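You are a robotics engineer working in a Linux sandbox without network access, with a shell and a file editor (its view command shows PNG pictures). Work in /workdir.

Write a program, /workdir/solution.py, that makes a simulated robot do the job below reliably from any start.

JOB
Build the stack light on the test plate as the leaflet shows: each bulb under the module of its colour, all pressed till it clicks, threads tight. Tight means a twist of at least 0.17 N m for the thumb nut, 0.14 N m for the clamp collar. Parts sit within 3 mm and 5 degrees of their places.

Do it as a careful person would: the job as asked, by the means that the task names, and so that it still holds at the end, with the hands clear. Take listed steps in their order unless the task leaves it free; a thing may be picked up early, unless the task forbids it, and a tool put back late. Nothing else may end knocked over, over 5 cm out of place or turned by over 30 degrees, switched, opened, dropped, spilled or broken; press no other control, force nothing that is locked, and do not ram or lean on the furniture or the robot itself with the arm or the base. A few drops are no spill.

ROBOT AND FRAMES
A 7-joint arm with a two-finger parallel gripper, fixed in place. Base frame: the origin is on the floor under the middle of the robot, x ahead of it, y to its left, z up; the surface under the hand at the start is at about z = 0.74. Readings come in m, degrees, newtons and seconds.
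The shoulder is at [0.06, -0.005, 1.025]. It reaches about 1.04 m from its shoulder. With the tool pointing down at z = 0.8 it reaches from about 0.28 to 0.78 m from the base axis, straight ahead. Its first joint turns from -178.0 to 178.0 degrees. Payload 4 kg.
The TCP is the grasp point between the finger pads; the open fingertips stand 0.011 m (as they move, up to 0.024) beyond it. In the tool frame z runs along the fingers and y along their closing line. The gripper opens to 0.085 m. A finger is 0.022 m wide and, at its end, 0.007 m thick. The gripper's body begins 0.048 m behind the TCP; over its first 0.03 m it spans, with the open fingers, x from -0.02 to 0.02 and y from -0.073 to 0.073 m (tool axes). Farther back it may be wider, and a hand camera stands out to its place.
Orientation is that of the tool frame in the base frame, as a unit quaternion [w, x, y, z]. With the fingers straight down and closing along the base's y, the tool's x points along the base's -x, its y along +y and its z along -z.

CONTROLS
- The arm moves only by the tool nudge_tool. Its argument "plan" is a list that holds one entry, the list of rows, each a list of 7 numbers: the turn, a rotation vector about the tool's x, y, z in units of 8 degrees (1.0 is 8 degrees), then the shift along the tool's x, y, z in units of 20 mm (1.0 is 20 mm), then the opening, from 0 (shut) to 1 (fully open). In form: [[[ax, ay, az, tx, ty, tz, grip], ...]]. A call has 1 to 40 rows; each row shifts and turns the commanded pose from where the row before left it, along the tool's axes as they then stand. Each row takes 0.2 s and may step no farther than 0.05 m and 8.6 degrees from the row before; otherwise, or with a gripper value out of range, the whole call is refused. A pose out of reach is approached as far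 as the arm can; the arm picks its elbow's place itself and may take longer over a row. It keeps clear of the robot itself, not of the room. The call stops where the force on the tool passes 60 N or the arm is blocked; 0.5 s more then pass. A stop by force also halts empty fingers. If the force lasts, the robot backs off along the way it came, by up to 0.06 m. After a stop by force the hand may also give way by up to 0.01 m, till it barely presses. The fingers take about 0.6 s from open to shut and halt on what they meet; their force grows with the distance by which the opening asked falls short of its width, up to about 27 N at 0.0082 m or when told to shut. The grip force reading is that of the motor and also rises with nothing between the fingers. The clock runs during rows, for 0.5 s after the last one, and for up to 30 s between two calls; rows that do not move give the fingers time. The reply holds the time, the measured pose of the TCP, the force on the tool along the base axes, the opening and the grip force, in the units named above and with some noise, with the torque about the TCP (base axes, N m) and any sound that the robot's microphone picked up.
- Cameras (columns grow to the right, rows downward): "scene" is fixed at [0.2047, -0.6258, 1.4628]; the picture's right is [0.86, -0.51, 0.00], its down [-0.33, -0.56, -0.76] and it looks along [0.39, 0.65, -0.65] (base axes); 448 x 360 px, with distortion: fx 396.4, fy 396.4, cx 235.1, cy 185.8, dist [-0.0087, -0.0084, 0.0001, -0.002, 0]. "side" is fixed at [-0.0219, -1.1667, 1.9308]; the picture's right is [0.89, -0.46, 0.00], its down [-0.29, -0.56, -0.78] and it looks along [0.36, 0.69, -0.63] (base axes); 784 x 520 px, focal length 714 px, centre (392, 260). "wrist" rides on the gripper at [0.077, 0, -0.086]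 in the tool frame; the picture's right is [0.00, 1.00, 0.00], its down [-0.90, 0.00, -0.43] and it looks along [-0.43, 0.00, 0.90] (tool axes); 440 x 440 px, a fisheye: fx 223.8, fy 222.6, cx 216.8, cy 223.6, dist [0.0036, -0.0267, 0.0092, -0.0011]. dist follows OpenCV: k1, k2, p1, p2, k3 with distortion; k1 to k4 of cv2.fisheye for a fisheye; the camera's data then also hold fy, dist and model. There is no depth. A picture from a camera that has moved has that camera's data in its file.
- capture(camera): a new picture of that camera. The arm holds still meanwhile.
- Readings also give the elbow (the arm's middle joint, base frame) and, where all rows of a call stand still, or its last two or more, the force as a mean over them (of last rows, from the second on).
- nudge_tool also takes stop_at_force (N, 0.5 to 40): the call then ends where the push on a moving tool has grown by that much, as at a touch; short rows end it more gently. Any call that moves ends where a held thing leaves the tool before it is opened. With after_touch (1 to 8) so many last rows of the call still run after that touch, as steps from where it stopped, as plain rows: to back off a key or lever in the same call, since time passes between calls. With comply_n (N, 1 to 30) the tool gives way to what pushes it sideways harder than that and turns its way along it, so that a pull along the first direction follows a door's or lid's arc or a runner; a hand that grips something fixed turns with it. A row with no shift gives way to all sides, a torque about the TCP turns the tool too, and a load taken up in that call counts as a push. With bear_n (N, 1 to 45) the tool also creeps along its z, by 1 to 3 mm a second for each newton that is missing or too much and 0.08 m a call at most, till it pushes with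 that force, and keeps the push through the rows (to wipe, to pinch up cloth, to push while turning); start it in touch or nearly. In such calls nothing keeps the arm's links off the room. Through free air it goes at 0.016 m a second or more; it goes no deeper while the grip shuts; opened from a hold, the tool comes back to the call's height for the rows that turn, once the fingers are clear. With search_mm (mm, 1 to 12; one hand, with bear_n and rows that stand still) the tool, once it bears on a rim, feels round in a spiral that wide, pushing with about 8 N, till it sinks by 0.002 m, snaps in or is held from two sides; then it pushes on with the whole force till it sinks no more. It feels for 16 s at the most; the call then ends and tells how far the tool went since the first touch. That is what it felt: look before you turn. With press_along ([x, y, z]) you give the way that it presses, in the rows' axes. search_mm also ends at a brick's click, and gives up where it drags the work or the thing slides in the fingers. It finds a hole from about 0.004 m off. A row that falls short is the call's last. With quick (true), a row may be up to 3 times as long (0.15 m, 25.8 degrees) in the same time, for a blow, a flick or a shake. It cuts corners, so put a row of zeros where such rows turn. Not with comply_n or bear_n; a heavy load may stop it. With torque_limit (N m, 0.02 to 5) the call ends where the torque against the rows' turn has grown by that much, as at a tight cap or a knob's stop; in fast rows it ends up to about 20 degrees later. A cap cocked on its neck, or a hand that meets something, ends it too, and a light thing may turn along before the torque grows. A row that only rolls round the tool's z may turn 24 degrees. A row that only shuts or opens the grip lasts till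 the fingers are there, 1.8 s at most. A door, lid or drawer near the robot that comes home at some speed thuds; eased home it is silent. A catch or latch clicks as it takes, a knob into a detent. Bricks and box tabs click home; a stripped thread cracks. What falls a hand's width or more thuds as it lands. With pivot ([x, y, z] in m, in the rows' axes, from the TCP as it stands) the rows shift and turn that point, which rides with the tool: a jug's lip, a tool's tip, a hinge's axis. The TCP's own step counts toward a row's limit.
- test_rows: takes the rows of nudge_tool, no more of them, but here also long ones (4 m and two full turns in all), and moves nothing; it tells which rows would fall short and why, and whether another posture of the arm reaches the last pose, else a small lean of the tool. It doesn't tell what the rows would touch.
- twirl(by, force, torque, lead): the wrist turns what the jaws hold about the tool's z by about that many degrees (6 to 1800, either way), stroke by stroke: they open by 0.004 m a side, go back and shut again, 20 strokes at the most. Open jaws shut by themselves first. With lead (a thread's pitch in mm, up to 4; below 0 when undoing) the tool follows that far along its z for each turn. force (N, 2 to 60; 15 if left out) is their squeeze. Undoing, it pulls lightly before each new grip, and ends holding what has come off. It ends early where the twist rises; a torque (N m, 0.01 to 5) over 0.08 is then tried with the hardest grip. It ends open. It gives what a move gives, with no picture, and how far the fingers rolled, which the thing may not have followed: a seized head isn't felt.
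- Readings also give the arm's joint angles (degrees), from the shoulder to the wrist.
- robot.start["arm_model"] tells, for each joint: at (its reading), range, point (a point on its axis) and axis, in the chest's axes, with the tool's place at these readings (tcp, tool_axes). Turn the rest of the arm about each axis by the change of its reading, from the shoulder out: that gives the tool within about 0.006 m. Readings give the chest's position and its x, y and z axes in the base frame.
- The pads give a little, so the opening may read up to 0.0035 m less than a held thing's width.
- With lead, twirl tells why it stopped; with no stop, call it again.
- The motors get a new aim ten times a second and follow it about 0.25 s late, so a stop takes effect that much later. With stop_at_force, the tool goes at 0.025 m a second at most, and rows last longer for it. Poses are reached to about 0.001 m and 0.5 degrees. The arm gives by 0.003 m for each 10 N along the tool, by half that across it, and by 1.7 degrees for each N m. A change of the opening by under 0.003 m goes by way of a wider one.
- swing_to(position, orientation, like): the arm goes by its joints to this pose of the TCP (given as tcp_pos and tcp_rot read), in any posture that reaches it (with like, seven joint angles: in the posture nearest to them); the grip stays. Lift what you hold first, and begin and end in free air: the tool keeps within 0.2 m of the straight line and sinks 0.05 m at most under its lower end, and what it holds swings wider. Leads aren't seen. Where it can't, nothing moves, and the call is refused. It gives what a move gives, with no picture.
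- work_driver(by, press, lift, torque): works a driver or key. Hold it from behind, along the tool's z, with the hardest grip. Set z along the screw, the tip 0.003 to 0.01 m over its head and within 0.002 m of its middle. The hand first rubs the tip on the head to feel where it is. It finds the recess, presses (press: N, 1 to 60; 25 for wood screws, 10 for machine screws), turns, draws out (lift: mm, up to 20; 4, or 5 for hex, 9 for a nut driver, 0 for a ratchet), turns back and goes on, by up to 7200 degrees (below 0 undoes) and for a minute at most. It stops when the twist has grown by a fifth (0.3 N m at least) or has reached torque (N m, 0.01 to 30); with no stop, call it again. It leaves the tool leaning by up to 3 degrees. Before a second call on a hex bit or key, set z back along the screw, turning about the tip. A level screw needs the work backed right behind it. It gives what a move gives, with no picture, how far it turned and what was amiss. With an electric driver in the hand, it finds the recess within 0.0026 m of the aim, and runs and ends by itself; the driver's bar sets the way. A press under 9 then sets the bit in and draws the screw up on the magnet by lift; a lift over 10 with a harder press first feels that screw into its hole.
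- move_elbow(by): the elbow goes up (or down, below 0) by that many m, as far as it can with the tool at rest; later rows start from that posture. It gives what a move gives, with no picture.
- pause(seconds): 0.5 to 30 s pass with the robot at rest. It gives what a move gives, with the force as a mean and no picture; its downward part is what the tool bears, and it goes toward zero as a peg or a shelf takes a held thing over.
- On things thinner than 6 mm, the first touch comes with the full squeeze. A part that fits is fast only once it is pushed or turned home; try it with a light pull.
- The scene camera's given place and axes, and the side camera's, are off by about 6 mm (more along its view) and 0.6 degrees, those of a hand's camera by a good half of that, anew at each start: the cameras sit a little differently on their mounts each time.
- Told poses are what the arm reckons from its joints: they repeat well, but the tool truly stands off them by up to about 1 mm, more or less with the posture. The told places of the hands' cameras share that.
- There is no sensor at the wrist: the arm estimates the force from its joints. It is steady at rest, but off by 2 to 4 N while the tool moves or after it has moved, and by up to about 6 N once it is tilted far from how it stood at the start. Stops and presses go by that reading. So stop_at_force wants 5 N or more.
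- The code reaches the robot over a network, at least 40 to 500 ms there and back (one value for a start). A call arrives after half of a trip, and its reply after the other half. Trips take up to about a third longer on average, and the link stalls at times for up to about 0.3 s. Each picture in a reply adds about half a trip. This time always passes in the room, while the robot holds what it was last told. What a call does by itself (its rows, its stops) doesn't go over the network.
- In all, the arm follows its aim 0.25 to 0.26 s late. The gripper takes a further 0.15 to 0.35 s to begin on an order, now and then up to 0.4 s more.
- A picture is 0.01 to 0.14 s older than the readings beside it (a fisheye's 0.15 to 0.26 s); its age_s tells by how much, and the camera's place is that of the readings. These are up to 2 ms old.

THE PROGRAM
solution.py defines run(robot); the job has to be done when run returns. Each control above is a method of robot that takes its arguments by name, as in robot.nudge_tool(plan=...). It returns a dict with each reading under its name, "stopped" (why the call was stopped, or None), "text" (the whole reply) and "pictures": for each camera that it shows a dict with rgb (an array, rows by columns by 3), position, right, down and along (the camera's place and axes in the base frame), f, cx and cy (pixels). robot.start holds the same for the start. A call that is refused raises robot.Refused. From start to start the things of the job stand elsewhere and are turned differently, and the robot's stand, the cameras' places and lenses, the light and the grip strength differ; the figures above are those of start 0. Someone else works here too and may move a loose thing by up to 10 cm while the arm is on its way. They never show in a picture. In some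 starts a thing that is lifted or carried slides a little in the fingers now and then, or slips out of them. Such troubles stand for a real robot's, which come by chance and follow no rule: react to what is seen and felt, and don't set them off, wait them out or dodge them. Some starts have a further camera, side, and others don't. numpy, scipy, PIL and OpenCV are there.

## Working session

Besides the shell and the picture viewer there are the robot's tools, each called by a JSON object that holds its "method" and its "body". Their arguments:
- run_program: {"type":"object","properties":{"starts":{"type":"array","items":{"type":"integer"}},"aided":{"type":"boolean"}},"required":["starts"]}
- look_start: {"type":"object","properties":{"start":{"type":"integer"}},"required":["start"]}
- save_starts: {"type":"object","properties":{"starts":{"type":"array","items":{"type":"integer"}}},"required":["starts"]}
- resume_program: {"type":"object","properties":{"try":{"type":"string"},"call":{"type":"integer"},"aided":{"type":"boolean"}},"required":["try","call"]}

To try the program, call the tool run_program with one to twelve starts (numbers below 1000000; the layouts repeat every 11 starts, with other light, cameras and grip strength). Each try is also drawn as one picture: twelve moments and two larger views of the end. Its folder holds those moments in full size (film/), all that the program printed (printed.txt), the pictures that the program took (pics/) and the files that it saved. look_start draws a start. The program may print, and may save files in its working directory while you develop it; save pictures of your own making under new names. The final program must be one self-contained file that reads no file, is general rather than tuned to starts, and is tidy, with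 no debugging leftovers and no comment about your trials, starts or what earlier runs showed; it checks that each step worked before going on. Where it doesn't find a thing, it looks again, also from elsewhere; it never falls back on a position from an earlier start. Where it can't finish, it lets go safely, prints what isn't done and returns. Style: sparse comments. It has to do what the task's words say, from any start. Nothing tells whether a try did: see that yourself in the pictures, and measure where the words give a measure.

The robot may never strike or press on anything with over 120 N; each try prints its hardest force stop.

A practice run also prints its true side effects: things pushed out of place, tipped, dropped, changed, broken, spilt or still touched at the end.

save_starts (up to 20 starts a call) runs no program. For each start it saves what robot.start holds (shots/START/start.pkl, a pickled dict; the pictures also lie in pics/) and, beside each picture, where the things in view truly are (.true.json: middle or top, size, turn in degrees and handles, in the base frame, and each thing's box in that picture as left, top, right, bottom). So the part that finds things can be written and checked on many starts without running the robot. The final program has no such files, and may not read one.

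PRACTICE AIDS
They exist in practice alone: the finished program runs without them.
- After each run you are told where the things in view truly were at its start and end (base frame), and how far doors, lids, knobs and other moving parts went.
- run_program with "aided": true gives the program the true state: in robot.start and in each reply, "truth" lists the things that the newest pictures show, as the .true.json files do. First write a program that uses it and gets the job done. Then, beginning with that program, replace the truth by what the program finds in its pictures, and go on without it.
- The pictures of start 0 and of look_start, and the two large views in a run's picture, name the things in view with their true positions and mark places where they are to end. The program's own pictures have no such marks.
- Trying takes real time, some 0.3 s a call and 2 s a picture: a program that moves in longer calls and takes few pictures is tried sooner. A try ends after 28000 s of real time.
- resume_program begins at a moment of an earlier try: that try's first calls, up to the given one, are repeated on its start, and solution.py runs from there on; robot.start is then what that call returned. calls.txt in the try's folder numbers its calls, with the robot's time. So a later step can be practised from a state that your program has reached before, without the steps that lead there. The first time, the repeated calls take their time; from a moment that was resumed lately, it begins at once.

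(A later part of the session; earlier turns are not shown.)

{"method": "run_program", "body": {"starts": [23,24,25,26,27,28,29,30,31,32,33,37], "aided": true}}

```text
start 23: the program ran to its end; ended at 1084 s after 362 calls; force stops 0; side effects: none; picture: runs/016_start23/film.png
truly, at the start (base frame, m): tower foot middle [0.684, -0.121, 0.756], turned 98.0 degrees; thumb nut middle [0.55, -0.019, 0.747], turned 63.0 degrees; thumb nut middle [0.44, 0.07, 0.747], turned -96.0 degrees; tower pole middle [0.598, -0.23, 0.781], turned -90.0 degrees; clamp collar middle [0.525, -0.206, 0.747], turned -8.0 degrees; terminal housing middle [0.525, 0.38, 0.761], turned 84.0 degrees; led bulb middle [0.668, -0.011, 0.747], turned 90.0 degrees; light module middle [0.423, 0.407, 0.761], turned -61.0 degrees; led bulb middle [0.371, -0.138, 0.755], turned -142.0 degrees; light module middle [0.684, 0.235, 0.761], turned -118.0 degrees; led bulb middle [0.671, 0.009, 0.755], turned -144.0 degrees; light module middle [0.442, -0.023, 0.761], turned 138.0 degrees; led bulb middle [0.75, 0.07, 0.755], turned 56.0 degrees; light module middle [0.454, 0.221, 0.761], turned 100.0 degrees; buzzer middle [0.766, 0.321, 0.756], turned 24.0 degrees; top cap middle [0.666, 0.142, 0.749], turned -178.0 degrees
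truly, at the end (base frame, m): tower foot middle [0.559, 0.119, 0.764], turned 90.0 degrees; thumb nut middle [0.558, 0.174, 0.761], turned 63.0 degrees; thumb nut middle [0.558, 0.066, 0.761], turned -122.0 degrees; tower pole middle [0.559, 0.119, 0.791], turned -60.0 degrees; clamp collar middle [0.559, 0.119, 0.778], turned 40.0 degrees; terminal housing middle [0.559, 0.119, 0.835], turned 54.0 degrees; led bulb middle [0.559, 0.119, 0.862], turned 93.0 degrees; light module middle [0.559, 0.119, 0.871], turned -91.0 degrees; led bulb middle [0.559, 0.119, 0.898], turned -98.0 degrees; light module middle [0.559, 0.119, 0.907], turned -118.0 degrees; led bulb middle [0.559, 0.119, 0.934], turned -54.0 degrees; light module middle [0.559, 0.119, 0.943], turned 152.0 degrees; led bulb middle [0.559, 0.119, 0.971], turned 71.0 degrees; light module middle [0.559, 0.119, 0.98], turned 85.0 degrees; buzzer middle [0.559, 0.119, 1.011], turned 9.0 degrees; top cap middle [0.559, 0.119, 1.03], turned -178.0 degrees
the stack light is built
real 1520 calls 363

start 24: the program ran to its end; ended at 1036 s after 337 calls; force stops 0; side effects: none; picture: runs/016_start24/film.png
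truly, at the start (base frame, m): tower foot middle [0.772, 0.048, 0.756], turned -99.0 degrees; thumb nut middle [0.521, 0.001, 0.747], turned -80.0 degrees; thumb nut middle [0.767, -0.077, 0.747], turned 138.0 degrees; tower pole middle [0.698, -0.28, 0.781], turned -90.0 degrees; clamp collar middle [0.74, -0.186, 0.747], turned 91.0 degrees; terminal housing middle [0.722, 0.283, 0.761], turned 55.0 degrees; led bulb middle [0.536, -0.118, 0.755], turned -124.0 degrees; light module middle [0.71, 0.191, 0.761], turned -3.0 degrees; led bulb middle [0.61, -0.167, 0.755], turned 131.0 degrees; light module middle [0.708, 0.398, 0.761], turned 86.0 degrees; led bulb middle [0.605, -0.038, 0.755], turned 79.0 degrees; light module middle [0.802, 0.257, 0.761], turned -90.0 degrees; led bulb middle [0.856, -0.141, 0.755], turned -11.0 degrees; light module middle [0.543, 0.312, 0.761], turned 41.0 degrees; buzzer middle [0.624, 0.261, 0.756], turned -89.0 degrees; top cap middle [0.496, 0.097, 0.749], turned 5.0 degrees
truly, at the end (base frame, m): tower foot middle [0.659, 0.071, 0.764], turned -90.0 degrees; thumb nut middle [0.658, 0.016, 0.761], turned -99.0 degrees; thumb nut middle [0.658, 0.124, 0.761], turned 128.0 degrees; tower pole middle [0.659, 0.071, 0.791], turned -60.0 degrees; clamp collar middle [0.659, 0.071, 0.778], turned 91.0 degrees; terminal housing middle [0.659, 0.071, 0.835], turned 41.0 degrees; led bulb middle [0.659, 0.071, 0.862], turned -109.0 degrees; light module middle [0.659, 0.071, 0.871], turned -18.0 degrees; led bulb middle [0.659, 0.071, 0.898], turned 161.0 degrees; light module middle [0.659, 0.071, 0.907], turned 56.0 degrees; led bulb middle [0.659, 0.071, 0.934], turned 64.0 degrees; light module middle [0.659, 0.071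, 0.943], turned -105.0 degrees; led bulb middle [0.659, 0.071, 0.971], turned 4.0 degrees; light module middle [0.659, 0.071, 0.98], turned 11.0 degrees; buzzer middle [0.659, 0.071, 1.011], turned -104.0 degrees; top cap middle [0.659, 0.071, 1.03], turned 5.0 degrees
the stack light is built
real 1408 calls 338

start 25: the program ran to its end; ended at 1218 s after 329 calls; force stops 0; side effects: none; picture: runs/016_start25/film.png
truly, at the start (base frame, m): tower foot middle [0.718, -0.112, 0.756], turned -99.0 degrees; thumb nut middle [0.576, -0.208, 0.747], turned -77.0 degrees; thumb nut middle [0.758, -0.294, 0.747], turned -91.0 degrees; tower pole middle [0.648, -0.43, 0.781], turned -90.0 degrees; clamp collar middle [0.548, -0.383, 0.747], turned -13.0 degrees; terminal housing middle [0.478, -0.05, 0.761], turned -141.0 degrees; led bulb middle [0.595, -0.395, 0.755], turned 8.0 degrees; light module middle [0.608, 0.251, 0.761], turned 170.0 degrees; led bulb middle [0.583, -0.258, 0.755], turned 33.0 degrees; light module middle [0.811, 0.137, 0.761], turned -18.0 degrees; led bulb middle [0.525, -0.133, 0.755], turned -63.0 degrees; light module middle [0.483, 0.212, 0.761], turned -50.0 degrees; led bulb middle [0.699, -0.223, 0.755], turned -33.0 degrees; light module middle [0.705, 0.064, 0.761], turned 178.0 degrees; buzzer middle [0.719, 0.152, 0.756], turned -110.0 degrees; top cap middle [0.551, 0.095, 0.749], turned -93.0 degrees
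truly, at the end (base frame, m): tower foot middle [0.609, -0.079, 0.764], turned -90.0 degrees; thumb nut middle [0.608, -0.134, 0.761], turned -84.0 degrees; thumb nut middle [0.608, -0.026, 0.761], turned -110.0 degrees; tower pole middle [0.609, -0.079, 0.791], turned -60.0 degrees; clamp collar middle [0.609, -0.079, 0.778], turned 18.0 degrees; terminal housing middle [0.609, -0.079, 0.835], turned -141.0 degrees; led bulb middle [0.609, -0.079, 0.862], turned 38.0 degrees; light module middle [0.609, -0.079, 0.871], turned 139.0 degrees; led bulb middle [0.609, -0.079, 0.898], turned 47.0 degrees; light module middle [0.609, -0.079, 0.907], turned -34.0 degrees; led bulb middle [0.609, -0.079, 0.934], turned -33.0 degrees; light module middle [0.609, -0.079, 0.943], turned -80.0 degrees; led bulb middle [0.609, -0.079, 0.971], turned -18.0 degrees; light module middle [0.609, -0.079, 0.98], turned 162.0 degrees; buzzer middle [0.609, -0.079, 1.011], turned -126.0 degrees; top cap middle [0.609, -0.079, 1.03], turned -108.0 degrees
the stack light is built
real 1624 calls 330

start 26: the program ran to its end; ended at 1113 s after 383 calls; force stops 0; side effects: none; picture: runs/016_start26/film.png
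truly, at the start (base frame, m): tower foot middle [0.377, 0.05, 0.756], turned -96.0 degrees; thumb nut middle [0.601, 0.202, 0.747], turned 60.0 degrees; thumb nut middle [0.465, -0.079, 0.747], turned -1.0 degrees; tower pole middle [0.598, -0.33, 0.781], turned -90.0 degrees; clamp collar middle [0.454, -0.244, 0.747], turned 112.0 degrees; terminal housing middle [0.837, 0.315, 0.761], turned -148.0 degrees; led bulb middle [0.446, -0.337, 0.755], turned -173.0 degrees; light module middle [0.543, 0.295, 0.761], turned 59.0 degrees; led bulb middle [0.377, -0.13, 0.755], turned 12.0 degrees; light module middle [0.342, 0.235, 0.761], turned 174.0 degrees; led bulb middle [0.544, -0.262, 0.755], turned -45.0 degrees; light module middle [0.459, 0.17, 0.761], turned -126.0 degrees; led bulb middle [0.617, -0.377, 0.755], turned 107.0 degrees; light module middle [0.67, 0.212, 0.761], turned 44.0 degrees; buzzer middle [0.679, 0.042, 0.756], turned 176.0 degrees; top cap middle [0.748, 0.303, 0.749], turned -86.0 degrees
truly, at the end (base frame, m): tower foot middle [0.559, 0.021, 0.764], turned -90.0 degrees; thumb nut middle [0.558, -0.034, 0.761], turned 11.0 degrees; thumb nut middle [0.558, 0.074, 0.761], turned -5.0 degrees; tower pole middle [0.559, 0.021, 0.791], turned -60.0 degrees; clamp collar middle [0.559, 0.021, 0.778], turned 141.0 degrees; terminal housing middle [0.559, 0.021, 0.835], turned 132.0 degrees; led bulb middle [0.559, 0.021, 0.862], turned -128.0 degrees; light module middle [0.559, 0.021, 0.871], turned 29.0 degrees; led bulb middle [0.559, 0.021, 0.898], turned 42.0 degrees; light module middle [0.559, 0.021, 0.907], turned 144.0 degrees; led bulb middle [0.559, 0.021, 0.934], turned -15.0 degrees; light module middle [0.559,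 0.021, 0.943], turned -141.0 degrees; led bulb middle [0.559, 0.021, 0.971], turned 164.0 degrees; light module middle [0.559, 0.021, 0.98], turned 28.0 degrees; buzzer middle [0.559, 0.021, 1.011], turned 146.0 degrees; top cap middle [0.559, 0.021, 1.03], turned -102.0 degrees
the housing slid in the fingers; trying again
the housing slipped out of the fingers; trying again
the stack light is built
real 1586 calls 384

start 27: the program ran to its end; ended at 972 s after 319 calls; force stops 0; side effects: none; picture: runs/016_start27/film.png
truly, at the start (base frame, m): tower foot middle [0.697, -0.054, 0.756], turned 134.0 degrees; thumb nut middle [0.428, 0.261, 0.747], turned 71.0 degrees; thumb nut middle [0.408, 0.085, 0.747], turned -50.0 degrees; tower pole middle [0.598, -0.18, 0.781], turned -90.0 degrees; clamp collar middle [0.522, -0.204, 0.747], turned 171.0 degrees; terminal housing middle [0.515, 0.362, 0.761], turned 44.0 degrees; led bulb middle [0.713, 0.134, 0.755], turned 146.0 degrees; light module middle [0.537, 0.52, 0.761], turned -80.0 degrees; led bulb middle [0.659, 0.367, 0.755], turned 47.0 degrees; light module middle [0.323, 0.27, 0.761], turned -165.0 degrees; led bulb middle [0.346, 0.001, 0.755], turned -26.0 degrees; light module middle [0.425, 0.403, 0.761], turned -47.0 degrees; led bulb middle [0.433, -0.109, 0.755], turned 116.0 degrees; light module middle [0.318, 0.424, 0.761], turned 67.0 degrees; buzzer middle [0.657, 0.216, 0.756], turned 40.0 degrees; top cap middle [0.723, 0.347, 0.749], turned -109.0 degrees
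truly, at the end (base frame, m): tower foot middle [0.558, 0.17, 0.764], turned 90.0 degrees; thumb nut middle [0.558, 0.116, 0.761], turned 17.0 degrees; thumb nut middle [0.558, 0.224, 0.761], turned -60.0 degrees; tower pole middle [0.558, 0.17, 0.791], turned -60.0 degrees; clamp collar middle [0.558, 0.17, 0.778], turned -143.0 degrees; terminal housing middle [0.558, 0.17, 0.835], turned 29.0 degrees; led bulb middle [0.558, 0.17, 0.862], turned 147.0 degrees; light module middle [0.558, 0.17, 0.871], turned -110.0 degrees; led bulb middle [0.558, 0.17, 0.898], turned 32.0 degrees; light module middle [0.558, 0.17, 0.907], turned 165.0 degrees; led bulb middle [0.558, 0.17, 0.934], turned -11.0 degrees; light module middle [0.558, 0.17, 0.943], turned -77.0 degrees; led bulb middle [0.558, 0.17, 0.971], turned 147.0 degrees; light module middle [0.558, 0.17, 0.98], turned 23.0 degrees; buzzer middle [0.558, 0.17, 1.011], turned 40.0 degrees; top cap middle [0.558, 0.17, 1.03], turned -123.0 degrees
the stack light is built
real 1327 calls 320

start 28: the program ran to its end; ended at 1065 s after 336 calls; force stops 0; side effects: none; picture: runs/016_start28/film.png
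truly, at the start (base frame, m): tower foot middle [0.799, 0.261, 0.756], turned 31.0 degrees; thumb nut middle [0.731, 0.15, 0.747], turned -25.0 degrees; thumb nut middle [0.516, -0.105, 0.747], turned -73.0 degrees; tower pole middle [0.598, -0.18, 0.781], turned -90.0 degrees; clamp collar middle [0.561, 0.001, 0.747], turned 35.0 degrees; terminal housing middle [0.48, 0.039, 0.761], turned 107.0 degrees; led bulb middle [0.667, 0.044, 0.755], turned -163.0 degrees; light module middle [0.409, 0.404, 0.761], turned -57.0 degrees; led bulb middle [0.628, -0.107, 0.755], turned -32.0 degrees; light module middle [0.732, 0.369, 0.761], turned 130.0 degrees; led bulb middle [0.68, -0.023, 0.755], turned 118.0 degrees; light module middle [0.568, 0.316, 0.761], turned 99.0 degrees; led bulb middle [0.444, 0.274, 0.755], turned -22.0 degrees; light module middle [0.569, 0.465, 0.761], turned 114.0 degrees; buzzer middle [0.413, 0.188, 0.756], turned -113.0 degrees; top cap middle [0.629, 0.186, 0.749], turned 32.0 degrees
truly, at the end (base frame, m): tower foot middle [0.559, 0.171, 0.764], turned 90.0 degrees; thumb nut middle [0.558, 0.224, 0.761], turned -73.0 degrees; thumb nut middle [0.558, 0.116, 0.761], turned -74.0 degrees; tower pole middle [0.559, 0.171, 0.791], turned -60.0 degrees; clamp collar middle [0.559, 0.171, 0.778], turned 51.0 degrees; terminal housing middle [0.559, 0.171, 0.835], turned 122.0 degrees; led bulb middle [0.559, 0.171, 0.862], turned -148.0 degrees; light module middle [0.559, 0.171, 0.871], turned -86.0 degrees; led bulb middle [0.559, 0.171, 0.898], turned -2.0 degrees; light module middle [0.559, 0.171, 0.907], turned 115.0 degrees; led bulb middle [0.559, 0.171, 0.934], turned 134.0 degrees; light module middle [0.559, 0.171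, 0.943], turned 85.0 degrees; led bulb middle [0.559, 0.171, 0.971], turned -37.0 degrees; light module middle [0.559, 0.171, 0.98], turned 84.0 degrees; buzzer middle [0.559, 0.171, 1.011], turned -128.0 degrees; top cap middle [0.559, 0.171, 1.03], turned 91.0 degrees
the cap slid in the fingers; trying again
the stack light is built
real 1457 calls 337

start 29: the program ran to its end; ended at 1081 s after 318 calls; force stops 0; side effects: none; picture: runs/016_start29/film.png
truly, at the start (base frame, m): tower foot middle [0.737, 0.274, 0.756], turned 102.0 degrees; thumb nut middle [0.375, 0.085, 0.747], turned -12.0 degrees; thumb nut middle [0.686, 0.049, 0.747], turned 167.0 degrees; tower pole middle [0.598, -0.23, 0.781], turned -90.0 degrees; clamp collar middle [0.45, -0.064, 0.747], turned 12.0 degrees; terminal housing middle [0.479, 0.16, 0.761], turned 2.0 degrees; led bulb middle [0.535, -0.119, 0.755], turned -142.0 degrees; light module middle [0.552, 0.272, 0.761], turned -33.0 degrees; led bulb middle [0.507, -0.029, 0.755], turned 53.0 degrees; light module middle [0.427, 0.271, 0.761], turned 47.0 degrees; led bulb middle [0.473, -0.115, 0.755], turned 175.0 degrees; light module middle [0.598, 0.46, 0.761], turned 176.0 degrees; led bulb middle [0.42, 0.017, 0.755], turned 178.0 degrees; light module middle [0.394, 0.358, 0.761], turned 40.0 degrees; buzzer middle [0.673, 0.118, 0.756], turned -68.0 degrees; top cap middle [0.753, 0.412, 0.749], turned -118.0 degrees
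truly, at the end (base frame, m): tower foot middle [0.558, 0.12, 0.764], turned 89.0 degrees; thumb nut middle [0.558, 0.066, 0.761], turned -57.0 degrees; thumb nut middle [0.558, 0.174, 0.761], turned 103.0 degrees; tower pole middle [0.558, 0.12, 0.791], turned -60.0 degrees; clamp collar middle [0.558, 0.12, 0.778], turned 44.0 degrees; terminal housing middle [0.558, 0.12, 0.835], turned 1.0 degrees; led bulb middle [0.558, 0.12, 0.862], turned -112.0 degrees; light module middle [0.558, 0.12, 0.871], turned -48.0 degrees; led bulb middle [0.558, 0.12, 0.898], turned 68.0 degrees; light module middle [0.558, 0.12, 0.907], turned 17.0 degrees; led bulb middle [0.558, 0.12, 0.934], turned -155.0 degrees; light module middle [0.558, 0.12, 0.943], turned 145.0 degrees; led bulb middle [0.558, 0.12, 0.971], turned -168.0 degrees; light module middle [0.558, 0.12, 0.98], turned 10.0 degrees; buzzer middle [0.558, 0.12, 1.011], turned -84.0 degrees; top cap middle [0.558, 0.12, 1.03], turned -134.0 degrees
the stack light is built
real 1475 calls 319

start 30: the program ran to its end; ended at 1601 s after 465 calls; force stops 0; side effects: none; picture: runs/016_start30/film.png
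truly, at the start (base frame, m): tower foot middle [0.667, 0.07, 0.756], turned 19.0 degrees; thumb nut middle [0.373, -0.377, 0.747], turned -58.0 degrees; thumb nut middle [0.628, -0.228, 0.747], turned 0.0 degrees; tower pole middle [0.598, -0.48, 0.781], turned -90.0 degrees; clamp collar middle [0.681, -0.377, 0.747], turned -29.0 degrees; terminal housing middle [0.431, -0.21, 0.761], turned 124.0 degrees; led bulb middle [0.64, -0.175, 0.755], turned 109.0 degrees; light module middle [0.504, 0.162, 0.761], turned -33.0 degrees; led bulb middle [0.721, -0.199, 0.755], turned 2.0 degrees; light module middle [0.72, -0.131, 0.761], turned 98.0 degrees; led bulb middle [0.666, -0.098, 0.755], turned 102.0 degrees; light module middle [0.682, -0.033, 0.761], turned -84.0 degrees; led bulb middle [0.744, -0.298, 0.755], turned -33.0 degrees; light module middle [0.602, 0.191, 0.761], turned 144.0 degrees; buzzer middle [0.483, 0.045, 0.756], turned -125.0 degrees; top cap middle [0.791, 0.118, 0.749], turned 91.0 degrees
truly, at the end (base frame, m): tower foot middle [0.559, -0.129, 0.764], turned -90.0 degrees; thumb nut middle [0.558, -0.076, 0.761], turned -47.0 degrees; thumb nut middle [0.558, -0.183, 0.761], turned -19.0 degrees; tower pole middle [0.559, -0.129, 0.791], turned 17.0 degrees; clamp collar middle [0.559, -0.129, 0.778], turned -13.0 degrees; terminal housing middle [0.559, -0.129, 0.835], turned 149.0 degrees; led bulb middle [0.559, -0.129, 0.862], turned 47.0 degrees; light module middle [0.559, -0.129, 0.871], turned -63.0 degrees; led bulb middle [0.559, -0.129, 0.898], turned 1.0 degrees; light module middle [0.559, -0.129, 0.907], turned 97.0 degrees; led bulb middle [0.559, -0.129, 0.934], turned 102.0 degrees; light module middle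 [0.559, -0.129, 0.943], turned -99.0 degrees; led bulb middle [0.559, -0.129, 0.971], turned -33.0 degrees; light module middle [0.559, -0.129, 0.98], turned 121.0 degrees; buzzer middle [0.559, -0.129, 1.011], turned -140.0 degrees; top cap middle [0.559, -0.129, 1.03], turned 61.0 degrees
the nut slipped out of the fingers; trying again
the pole slid in the fingers; trying again
the pole slipped out of the fingers; trying again
the housing slipped out of the fingers; trying again
the blue bulb slid in the fingers; trying again
not done: the nut is not screwed tight
real 2113 calls 466

start 31: the program ran to its end; ended at 1010 s after 324 calls; force stops 0; side effects: none; picture: runs/016_start31/film.png
truly, at the start (base frame, m): tower foot middle [0.667, 0.137, 0.756], turned -98.0 degrees; thumb nut middle [0.676, 0.036, 0.747], turned 81.0 degrees; thumb nut middle [0.507, -0.005, 0.747], turned 40.0 degrees; tower pole middle [0.598, -0.18, 0.781], turned -90.0 degrees; clamp collar middle [0.677, -0.104, 0.747], turned -162.0 degrees; terminal housing middle [0.489, 0.521, 0.761], turned 126.0 degrees; led bulb middle [0.735, 0.162, 0.755], turned 56.0 degrees; light module middle [0.656, 0.458, 0.761], turned -68.0 degrees; led bulb middle [0.748, -0.044, 0.755], turned 62.0 degrees; light module middle [0.638, 0.359, 0.761], turned -163.0 degrees; led bulb middle [0.756, 0.003, 0.755], turned 153.0 degrees; light module middle [0.427, 0.382, 0.761], turned 163.0 degrees; led bulb middle [0.697, 0.269, 0.755], turned -117.0 degrees; light module middle [0.375, 0.223, 0.761], turned 29.0 degrees; buzzer middle [0.445, 0.125, 0.756], turned -178.0 degrees; top cap middle [0.783, 0.351, 0.749], turned 103.0 degrees
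truly, at the end (base frame, m): tower foot middle [0.559, 0.171, 0.764], turned -90.0 degrees; thumb nut middle [0.558, 0.116, 0.761], turned 68.0 degrees; thumb nut middle [0.558, 0.224, 0.761], turned 42.0 degrees; tower pole middle [0.559, 0.171, 0.791], turned -60.0 degrees; clamp collar middle [0.559, 0.171, 0.778], turned -132.0 degrees; terminal housing middle [0.559, 0.171, 0.835], turned 96.0 degrees; led bulb middle [0.559, 0.171, 0.862], turned 41.0 degrees; light module middle [0.559, 0.171, 0.871], turned -83.0 degrees; led bulb middle [0.559, 0.171, 0.898], turned 92.0 degrees; light module middle [0.559, 0.171, 0.907], turned -178.0 degrees; led bulb middle [0.559, 0.171, 0.934], turned 168.0 degrees; light module middle [0.559, 0.171, 0.943], turned 133.0 degrees; led bulb middle [0.559, 0.171, 0.971], turned -117.0 degrees; light module middle [0.559, 0.171, 0.98], turned 14.0 degrees; buzzer middle [0.559, 0.171, 1.011], turned -148.0 degrees; top cap middle [0.559, 0.171, 1.03], turned 103.0 degrees
the stack light is built
real 1429 calls 325

start 32: the program ran to its end; ended at 1322 s after 370 calls; force stops 0; side effects: none; picture: runs/016_start32/film.png
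truly, at the start (base frame, m): tower foot middle [0.751, 0.035, 0.756], turned 32.0 degrees; thumb nut middle [0.501, 0.179, 0.747], turned 84.0 degrees; thumb nut middle [0.575, -0.035, 0.747], turned -142.0 degrees; tower pole middle [0.648, -0.18, 0.781], turned -90.0 degrees; clamp collar middle [0.435, -0.041, 0.747], turned 170.0 degrees; terminal housing middle [0.735, 0.243, 0.761], turned -76.0 degrees; led bulb middle [0.766, 0.15, 0.755], turned 91.0 degrees; light module middle [0.485, 0.293, 0.761], turned -37.0 degrees; led bulb middle [0.679, 0.184, 0.755], turned -27.0 degrees; light module middle [0.631, 0.485, 0.761], turned 163.0 degrees; led bulb middle [0.48, -0.174, 0.755], turned -123.0 degrees; light module middle [0.631, 0.329, 0.761], turned 66.0 degrees; led bulb middle [0.623, 0.078, 0.755], turned 92.0 degrees; light module middle [0.531, 0.486, 0.761], turned 75.0 degrees; buzzer middle [0.838, 0.26, 0.756], turned 0.0 degrees; top cap middle [0.718, 0.425, 0.749], turned -41.0 degrees
truly, at the end (base frame, m): tower foot middle [0.609, 0.17, 0.764], turned 90.0 degrees; thumb nut middle [0.607, 0.117, 0.761], turned 179.0 degrees; thumb nut middle [0.608, 0.224, 0.761], turned -131.0 degrees; tower pole middle [0.609, 0.17, 0.791], turned -61.0 degrees; clamp collar middle [0.609, 0.17, 0.778], turned -161.0 degrees; terminal housing middle [0.609, 0.17, 0.835], turned -77.0 degrees; led bulb middle [0.609, 0.17, 0.862], turned 91.0 degrees; light module middle [0.609, 0.17, 0.871], turned -57.0 degrees; led bulb middle [0.609, 0.17, 0.898], turned -27.0 degrees; light module middle [0.609, 0.17, 0.907], turned 114.0 degrees; led bulb middle [0.609, 0.17, 0.934], turned -78.0 degrees; light module middle [0.609, 0.17, 0.943],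 turned 51.0 degrees; led bulb middle [0.609, 0.17, 0.971], turned -164.0 degrees; light module middle [0.609, 0.17, 0.98], turned 40.0 degrees; buzzer middle [0.609, 0.17, 1.011], turned 14.0 degrees; top cap middle [0.609, 0.17, 1.03], turned -57.0 degrees
the nut slipped out of the fingers; trying again
the blue module slipped out of the fingers; trying again
the green module has been moved; trying again
not done: the nut is not screwed tight
real 1824 calls 371

start 33: the program ran to its end; ended at 1382 s after 430 calls; force stops 0; side effects: none; picture: runs/016_start33/film.png
truly, at the start (base frame, m): tower foot middle [0.705, -0.152, 0.756], turned -178.0 degrees; thumb nut middle [0.408, -0.264, 0.747], turned 65.0 degrees; thumb nut middle [0.676, -0.063, 0.747], turned 4.0 degrees; tower pole middle [0.598, -0.28, 0.781], turned -90.0 degrees; clamp collar middle [0.361, -0.119, 0.747], turned -130.0 degrees; terminal housing middle [0.41, 0.116, 0.761], turned -143.0 degrees; led bulb middle [0.486, 0.068, 0.755], turned 5.0 degrees; light module middle [0.521, 0.225, 0.761], turned -83.0 degrees; led bulb middle [0.719, -0.305, 0.755], turned 50.0 degrees; light module middle [0.688, 0.379, 0.761], turned 61.0 degrees; led bulb middle [0.507, -0.063, 0.755], turned -126.0 degrees; light module middle [0.726, 0.288, 0.761], turned 160.0 degrees; led bulb middle [0.433, -0.195, 0.755], turned 63.0 degrees; light module middle [0.504, 0.358, 0.761], turned -150.0 degrees; buzzer middle [0.655, 0.09, 0.756], turned 78.0 degrees; top cap middle [0.76, 0.206, 0.749], turned 167.0 degrees
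truly, at the end (base frame, m): tower foot middle [0.558, 0.07, 0.764], turned -90.0 degrees; thumb nut middle [0.558, 0.124, 0.761], turned 79.0 degrees; thumb nut middle [0.558, 0.016, 0.761], turned 39.0 degrees; tower pole middle [0.558, 0.07, 0.791], turned -57.0 degrees; clamp collar middle [0.558, 0.07, 0.778], turned -95.0 degrees; terminal housing middle [0.558, 0.07, 0.835], turned -159.0 degrees; led bulb middle [0.558, 0.07, 0.862], turned -25.0 degrees; light module middle [0.558, 0.07, 0.871], turned -95.0 degrees; light module middle [0.558, 0.07, 0.907], turned 31.0 degrees; led bulb middle [0.558, 0.07, 0.934], turned 162.0 degrees; light module middle [0.558, 0.07, 0.943], turned 144.0 degrees; led bulb middle [0.558, 0.07, 0.971], turned 93.0 degrees; light module middle [0.558, 0.07, 0.98], turned 179.0 degrees; buzzer middle [0.558, 0.07, 1.011], turned 78.0 degrees; top cap middle [0.558, 0.07, 1.03], turned 158.0 degrees
the foot does not go onto its seat; trying again
the nut slipped out of the fingers; trying again
the blue module slid in the fingers; trying again
the cap slid in the fingers; trying again
the stack light is built
real 1923 calls 431

start 37: the program ran to its end; ended at 493 s after 163 calls; force stops 0; side effects: none; picture: runs/016_start37/film.png
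truly, at the start (base frame, m): tower foot middle [0.377, 0.05, 0.756], turned -96.0 degrees; thumb nut middle [0.601, 0.202, 0.747], turned 60.0 degrees; thumb nut middle [0.465, -0.079, 0.747], turned -1.0 degrees; tower pole middle [0.598, -0.33, 0.781], turned -90.0 degrees; clamp collar middle [0.454, -0.243, 0.747], turned 112.0 degrees; terminal housing middle [0.837, 0.315, 0.761], turned -147.0 degrees; led bulb middle [0.446, -0.337, 0.755], turned -173.0 degrees; light module middle [0.543, 0.295, 0.761], turned 59.0 degrees; led bulb middle [0.377, -0.13, 0.755], turned 12.0 degrees; light module middle [0.342, 0.235, 0.761], turned 174.0 degrees; led bulb middle [0.544, -0.262, 0.755], turned -45.0 degrees; light module middle [0.459, 0.17, 0.761], turned -126.0 degrees; led bulb middle [0.617, -0.377, 0.755], turned 107.0 degrees; light module middle [0.67, 0.212, 0.761], turned 44.0 degrees; buzzer middle [0.679, 0.042, 0.756], turned 176.0 degrees; top cap middle [0.748, 0.303, 0.749], turned -86.0 degrees
truly, at the end (base frame, m): tower foot middle [0.559, 0.02, 0.764], turned -90.0 degrees; thumb nut middle [0.558, 0.074, 0.767], turned 49.0 degrees; thumb nut middle [0.558, -0.034, 0.761], turned -8.0 degrees; tower pole middle [0.598, -0.33, 0.781], turned -90.0 degrees; clamp collar middle [0.454, -0.243, 0.747], turned 112.0 degrees; terminal housing middle [0.837, 0.315, 0.761], turned -147.0 degrees; led bulb middle [0.446, -0.337, 0.755], turned -173.0 degrees; light module middle [0.543, 0.295, 0.761], turned 59.0 degrees; led bulb middle [0.377, -0.13, 0.755], turned 12.0 degrees; light module middle [0.342, 0.235, 0.761], turned 174.0 degrees; led bulb middle [0.544, -0.262, 0.755], turned -45.0 degrees; light module middle [0.459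, 0.17, 0.761], turned -126.0 degrees; led bulb middle [0.617, -0.377, 0.755], turned 107.0 degrees; light module middle [0.67, 0.212, 0.761], turned 44.0 degrees; buzzer middle [0.679, 0.042, 0.756], turned 176.0 degrees; top cap middle [0.748, 0.303, 0.749], turned -86.0 degrees
the nut slid in the fingers; trying again
the nut slipped out of the fingers; trying again
stopped: the nut was not found
not done: the nut is not fitted; the pole is not fitted; the collar is not fitted; the housing is not fitted; the blue bulb is not fitted; the blue module is not fitted; the green bulb is not fitted; the green module is not fitted; the amber bulb is not fitted; the amber module is not fitted; the red bulb is not fitted; the red module is not fitted; the buzzer is not fitted; the cap is not fitted
real 770 calls 164
```

```bash
cd /workdir; ls; ls src dev; wc -l src/*.py; cat dev/d.sh dev/sum.sh
```

```text
dev
pics
runs
shots
solution.py
src
start0
v
dev:
P.pkl
base0.py
col.py
crops.py
d.sh
data.py
e1.py
e2.py
e3.py
e4.py
e5.py
eh.py
g1.py
g2.py
hand.py
lib.py
mk.py
mont.py
ortho.py
show.sh
sum.sh
t1.py
t2.py
t3.py
t4.py
t5.py
t5b.py
t6.py
t7.py
t8.py
t9.py
u1.py
u2.py
u3.py
u4.py
vis0.py
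x1.py
x2.py
x3.py

src:
a_shapes.py
b_view.py
c_world.py
d_arm.py
e_plan.py
f_job.py
z_dbg.py
  359 src/a_shapes.py
  222 src/b_view.py
  270 src/c_world.py
  131 src/d_arm.py
  199 src/e_plan.py
  383 src/f_job.py
   54 src/z_dbg.py
 1618 total
#!/bin/bash
# dbg without search lines
grep -v "^\[[0-9]* [0-9]*s [0-9]*r\] \(nut\|foot\|pole\|collar\|housing\|cap\|buzzer\|red\|blue\|green\|amber\) " runs/$1/dbg.txt | sed 's/ [0-9]*r\]/]/; s/\(\.[0-9][0-9]\)[0-9]\{6,\}/\1/g; s/the twist at the wrist rose to the torque asked for/TIGHT/; s/  */ /g'
#!/bin/bash
for d in runs/$1_start*; do r=$(basename $d); echo "== $r $(dev/d.sh $r | head -1 | cut -d' ' -f3-4)"; dev/d.sh $r | grep "PRINT\|pop\|thud\|regrip\|pressed\|gone\|crack\|DROP" | cut -c1-150 | head -${2:-14}; done
```

```bash
cd /workdir; cat src/f_job.py
```

```text
# ---------------------------------------------------------------- the job

class Stuck(Exception):
    """The job cannot be finished."""


class Builder:
    def __init__(self, robot):
        self.arm, self.bench = Arm(robot), Bench()
        self.plan = Planner(self.bench)
        self.held = self.hold = self.hold_support = self.clicks_due = None
        self.doubts = []

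    # -- moving and looking

    def balls(self, *openings):
        if self.held:
            return loaded(self.held, self.hold)
        return np.vstack([hand_balls(opening) for opening in {self.arm.opening, *openings}])

    def look(self):
        view = self.arm.look()
        if self.held:
            self.held.pose = self.arm.tool @ self.hold
        return self.bench.prepare(view)

    def check_grip(self):
        part = self.held
        if part and self.arm.width < part.fit.width - 0.005:
            self.held = None
            part.lose(self.arm.tool.p)
            self.arm.call('pause', seconds=1.5)
            raise Setback(f'the {part.name} slipped out of the fingers')

    def rise(self, *openings):
        """Goes straight up until the hand is free to travel."""
        here = self.arm.tool
        gate = self.plan.gate(here, self.balls(*openings)) or here.raised(0.06)
        if gate.p[2] > here.p[2] + 0.002:
            stopped = self.arm.move(gate, step=0.02)
            self.check_grip()
            if stopped:
                raise Setback(f'the way up was blocked: {stopped}')

    def travel(self, goal, opening=None):
        self.rise(*[] if opening is None else [opening])
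        if opening is not None:
            self.arm.opening = opening
        self.arm.lift_elbow()
        stopped = self.arm.move(*self.plan.route(self.arm.tool, goal, self.balls()))
        self.check_grip()
        if stopped or np.linalg.norm(self.arm.tool.p - goal.p) > 0.006:
            raise Setback(f'the hand did not arrive: {stopped}')

    # -- finding things

    def views_over(self, spots, height):
        views = []
        for spot in spots:
            if tool := self.plan.viewpoint(spot, height, hand_balls(WIDE)):
                try:
                    self.travel(tool, WIDE)
                    views.append(self.look())
                except Setback as why:
                    print(why)
        return views

    def views_of_table(self, height=0.29, width=0.27):
        spots = [(-0.13, -width), (0.1, -width), (0.1, 0), (0.1, width), (-0.13, width), (-0.13, 0)]
        return self.views_over(self.bench.plate.p[:2] + spots, height)

    def survey(self):
        """Finds the plate, the fixtures and the parts, and how the camera sits on the hand."""
        bench, views = self.bench, []
        for y in (0.0, 0.2, -0.2):
            self.arm.swing(Pose(np.array([0.45, y, 1.08]), tool_axes(0, 15)))
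            self.arm.grip(WIDE)
            views.append(self.look())
            if bench.find_plate(views):
                break
        else:
            raise Stuck('the test plate was not found')
        views += self.views_of_table()
        bench.find_plate(views)
        for twist in (0, -75, -140, 75, 140):
            axes = tool_axes(bearing(bench.plate.p) + twist)
            self.travel(Pose(bench.plate.p + UP * 0.1 - axes[:, 0] * 0.03, axes))
            views.append(self.look())
        bench.mount, (bench.plate,), _ = calibrate(views, [(PLATE, bench.plate)], bench.mount)
        bench.find_fixtures([bench.prepare(view) for view in views])
        bench.find_missing(views)
        found = bench.loose()
        bench.mount, (bench.plate, *poses), mad = calibrate(views, [(PLATE, bench.plate)] + [(p.shape, p.pose) for p in found], bench.mount)
        for part, pose in zip(found, poses):
            part.pose = pose
        LOG('survey', len(found), 'mount', (bench.mount / MM).round(1), 'plate', bench.plate.p.round(4), round(heading(bench.plate.R[:, 0]), 2), round(mad, 3))

    def locate(self, wanted):
        """Looks for every part whose place is not known: first where it was, then all over the table."""
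        while lost := [p for p in self.bench.parts if p.pose is None and p.searches < (5 if p is wanted else 2)]:
            part = min(lost, key=lambda p: p.searches)
            if part.searches == 0:
                views = self.views_over(part.last_seen[:2] + [(-0.06, -0.07), (-0.06, 0.07), (0.03, 0)], 0.24)
                part.searches = 1
            else:
                views = self.views_of_table(*[(0.29, 0.27), (0.22, 0.2), (0.25, 0.34), (0.33, 0.14)][part.searches - 1])
                for other in lost:
                    other.searches += 1
            for view in views:
                self.bench.verify(view)
            self.bench.find_missing(views)
        if wanted.pose is None:
            raise Stuck(f'the {wanted.name} was not found')

    # -- picking up and setting down

    def sight(self, part, spread):
        """Takes a close look at a part that is about to be gripped; gives how far it is from where it was thought to be."""
        view, before = self.look(), part.middle
        if gone := self.bench.verify(view):
            raise Setback(f'the {gone[0].name} has been moved')
        pose, support = refit(view, part.shape, part.pose, self.bench.others(part), spread)
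        LOG('  sight', part.name, ((pose.p - part.pose.p) / MM).round(1), round(support, 2), self.bench.agreement(view, part))
        if support < 0.2:
            part.lose(before)
            raise Setback(f'the {part.name} is not as it was seen before')
        part.pose = pose
        return part.middle - before

    def fit_hold(self, view, hold):
        """The held part's pose in the hand as a picture shows it, level shifts and the foot's turn only."""
        shape, tool = self.held.shape, self.arm.tool
        pose, support = align([view], shape, tool @ hold, freedom_of(shape, tool @ hold), stiffness=0.3)
        return tool.inverse() @ pose, support

    def pick(self, grip):
        part, arm = grip.part, self.arm
        self.travel(grip.gate, grip.opening)
        goal = grip.tool.shifted(self.sight(part, 0.004))
        if arm.feel(goal):
            part.lose(part.middle)
            raise Setback(f'the fingers met something on their way to the {part.name}')
        goal = goal.shifted(self.sight(part, 0.001))
        if np.linalg.norm(goal.p - arm.tool.p) > 0.0008:
            arm.feel(goal)
        arm.grip(0)
        if abs(arm.width - part.fit.width) > 0.004:
            arm.grip(grip.opening)
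            part.lose(part.middle)
            raise Setback(f'the grip on the {part.name} failed')
        self.held, self.hold, part.state = part, arm.tool.inverse() @ part.pose, 'held'
        view = self.look()
        self.hold, self.hold_support = self.fit_hold(view, self.hold)
        LOG('  hold', (self.hold(UP * part.fit.waist) / MM).round(1), round(self.hold_support, 2), arm.width)

    def check_hold(self, view):
        """Follows small shifts of the held part. One picture cannot tell a sideways shift from a downward one."""
        part, (hold, support) = self.held, self.fit_hold(view, self.hold)
        LOG('  in hand', ((hold.p - self.hold.p) / MM).round(2), round(support, 2), self.arm.width)
        shift = hold.p - self.hold.p
        if part.slides < 3 and (np.linalg.norm(shift) > 0.0013 + 0.0004 * part.slides or support < 0.6 * self.hold_support):
            part.slides += 1
            raise Setback(f'the {part.name} slid in the fingers')
        self.hold = hold.shifted(-shift / 2)
        part.pose = self.arm.tool @ self.hold

    def let_go(self, opening, state):
        part, self.held = self.held, None
        part.pose, part.state = self.arm.tool @ self.hold, state
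        self.arm.grip(opening)

    def put_down(self, to_regrip):
        """Sets the held part on a free place of the table; if it is to be gripped anew, on one that suits that."""
        part, arm = self.held, self.arm
        places = list(itertools.islice(self.plan.resting_places(part, self.hold, arm.tool.p), 150))
        if not places:
            raise Stuck(f'there is no free place for the {part.name}')
        place = next((s for s in places if to_regrip and self.plan.useful_grip(part, s.tool @ self.hold)), places[0])
        self.travel(place.gate)
        touched = arm.feel(place.tool.raised(0.006)) or arm.feel(place.tool.raised(-0.008), step=0.002)
        self.check_grip()
        LOG('  put down', touched, ((arm.tool.p - place.tool.p) / MM).round(1))
        self.let_go(place.opening, 'loose')
        part.pose = place.tool @ self.hold
        if not touched:
            part.lose(part.middle)

    def fetch(self, part):
        """Ends with the part in the hand, gripped so that it can be seated."""
        for _ in range(8):
            self.locate(part)
            grip, fit_to_seat = self.plan.next_grip(part)
            LOG('grip', grip.part.name, fit_to_seat, round(twist_of(grip.tool)), round(math.degrees(math.asin(grip.tool.R[2, 0]))))
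            self.pick(grip)
            if fit_to_seat:
                return
            self.put_down(grip.part is part)
        raise Setback(f'the {part.name} could not be gripped the right way')

    # -- assembling

    def sight_stack(self, view, part):
        """Measures anew where the stack stands, by its foot or by the can on its top."""
        guide = part.host.host if part.host.kind == 'pole' else part.host
        pose, support = refit(view, guide.shape, guide.pose, self.bench.others(guide), 0.002)
        shift = (pose.p - guide.pose.p) * 0.7
        LOG('  stack', guide.name, (shift / 0.7 / MM).round(2), round(support, 2), self.bench.agreement(view, guide))
        for other in self.bench.parts:
            if other.state == 'seated' and support > 0.25:
                other.pose = other.pose.shifted(shift)

    def gap(self, part):
        return (self.arm.tool @ self.hold).p[2] - self.bench.seat(part).p[2]

    def is_home(self, part):
        self.check_grip()
        LOG('  gap', round(self.gap(part) / MM, 1), ((self.arm.tool @ self.hold).p - self.bench.seat(part).p)[:2].round(4) / MM)
        return self.arm.clicks >= self.clicks_due or self.gap(part) < 0.002

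    def insert(self, part):
        """Lowers the held part until it bears on its seat; gives the way in which the hand then stands."""
        arm, fit, force = self.arm, part.fit, 10 if part.clicks else 7
        self.clicks_due = arm.clicks + 1
        for _ in range(3):
            way = next(self.plan.seats(part, self.hold), None)
            if way is None:
                raise Setback(f'the {part.name} cannot be seated with this grip')
            self.travel(way.gate)
            view = self.look()
            self.check_hold(view)
            if part.host:
                self.sight_stack(view, part)
            way = min(self.plan.seats(part, self.hold), key=lambda s: angle(s.tool.R[:, 0], way.tool.R[:, 0]), default=way)
            for height in sorted({fit.entry, fit.close}, reverse=True):
                if arm.feel(way.tool.raised(height + 0.003)):
                    break
            arm.bear(force, self.gap(part))
            if self.is_home(part):
                return way
            arm.bear(force, search_mm=3)
            arm.bear(force, self.gap(part))
            if self.is_home(part):
                return way
            arm.move(arm.tool.raised(way.gate.p[2] - arm.tool.p[2]), step=0.01)
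        raise Setback(f'the {part.name} does not go onto its seat')

    def shows(self, view, part):
        quality = self.bench.agreement(view, part)
        support = refit(view, part.shape, part.pose, self.bench.others(part), 0.002)[1]
        LOG('  shows', part.name, quality and round(quality, 2), round(support, 2))
        return (0.4 if quality is None else quality) + 2 * support > 1.2

    def check_seated(self, part):
        """Makes sure that the part is on its seat, looking from other sides if need be."""
        if self.shows(self.look(), part):
            return
        for twist in (0, -70, 70):
            axes = tool_axes(bearing(part.middle) + twist)
            tool = Pose(part.pose(UP * (part.shape.height + 0.05)) + axes[:, 0] * 0.02, axes)
            if reachable(tool) and self.bench.room([tool], hand_balls(WIDE)) > MARGIN:
                self.travel(tool, WIDE)
                if self.shows(self.look(), part):
                    return
        part.lose(part.middle)
        raise Setback(f'the {part.name} is not on its seat')

    def press(self, part):
        """Presses on the part's top with the shut fingers."""
        top = part.pose(UP * part.shape.height)
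        for tilt in (0, 10, 20):
            axes = tool_axes(bearing(top), tilt)
            tool = Pose(top - axes[:, 2] * fingertip(0), axes)
            if gate := self.plan.gate(tool, hand_balls(0)):
                self.travel(gate, 0)
                self.arm.bear(10, gate.p[2] - tool.p[2])
                self.arm.bear(30)
                LOG('  pressed', round((self.arm.tool.p[2] - tool.p[2]) / MM, 1))
                self.arm.move(gate)
                return

    def click_home(self, part, way):
        """Lets go while still pushing, since a light pull undoes the click."""
        arm = self.arm

        def silent():
            return part.clicks and arm.clicks < self.clicks_due

        if silent():
            arm.bear(18)
        self.let_go(way.opening, 'seated')
        if silent():
            LOG('  regrip')
            arm.move(way.tool.raised(0.002))
            arm.grip(0)
            arm.bear(12, search_mm=4)
            arm.bear(15)
            arm.grip(way.opening)
        part.pose = self.bench.seat(part)
        self.rise()
        self.check_seated(part)
        if silent():
            self.press(part)

    def screw_home(self, part, way):
        """Runs the part down its thread, then tightens it well past what is asked, as the twist is felt only roughly."""
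        arm, thread, roll = self.arm, part.thread, self.arm.joints[6]
        self.held, part.state = None, 'seated'
        turns = 0

        def twirl(**options):
            nonlocal turns
            stopped = arm.call('twirl', lead=thread.pitch, **options)
            turns += arm.rolled / 360
            LOG('  twirl', stopped, arm.rolled, round(turns, 2), round((arm.tool @ self.hold).p[2] / MM - 740, 1), arm.width)
            arm.opening = part.fit.width + 0.009
            arm.roll_to(roll)
            part.pose = self.bench.seat(part).raised(-thread.length * min(turns / thread.turns, 1))
            arm.feel(grip_pose(part, part.pose, heading(way.tool.R[:, 0]), 0))
            return 'torque asked for' in stopped

        snug = any(twirl(by=1800, torque=0.2) and turns > thread.turns - 0.3 for _ in range(7))
        for _ in range(2):
            twirl(by=120, force=60, torque=0.4)
        self.rise()
        self.check_seated(part)
        if not snug:
            self.doubts.append(f'the {part.name} is not screwed tight')

    def recover(self):
        """Frees the hand after a setback."""
        for _ in range(3):
            try:
                if self.held:
                    self.rise()
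                    self.put_down(True)
                self.rise()
                return
            except Setback as why:
                print(why)
        raise Stuck('the hand cannot get free')

    def mount(self, part):
        for _ in range(8):
            try:
                self.fetch(part)
                way = self.insert(part)
                return self.screw_home(part, way) if part.thread else self.click_home(part, way)
            except Setback as why:
                print(f'{why}; trying again')
                self.recover()
        raise Stuck(f'the {part.name} could not be fitted')

    def build(self):
        self.survey()
        for part in self.bench.parts:
            MARK(self, part)
            if part.state != 'seated':
                self.mount(part)
        if self.arm.clicks < sum(part.clicks for part in self.bench.parts):
            self.doubts.append('not every part was heard to click')

    def withdraw(self):
        """Lets go of whatever is held, low over the table, and takes the hand away."""
        try:
            self.recover()
            spot = self.bench.plate.p - [0.18, 0, 0]
            self.views_over([spot], 0.42)
        except (Stuck, Setback) as why:
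            print(why)


def run(robot):
    builder = Builder(robot)
    try:
        builder.build()
    except (Stuck, Setback) as why:
        print(f'stopped: {why}')
    if builder.bench.plate is not None:
        builder.withdraw()
    left = builder.doubts + [f'the {p.name} is not fitted' for p in builder.bench.parts if p.state != 'seated']
    print('not done: ' + '; '.join(left) if left else 'the stack light is built')
```

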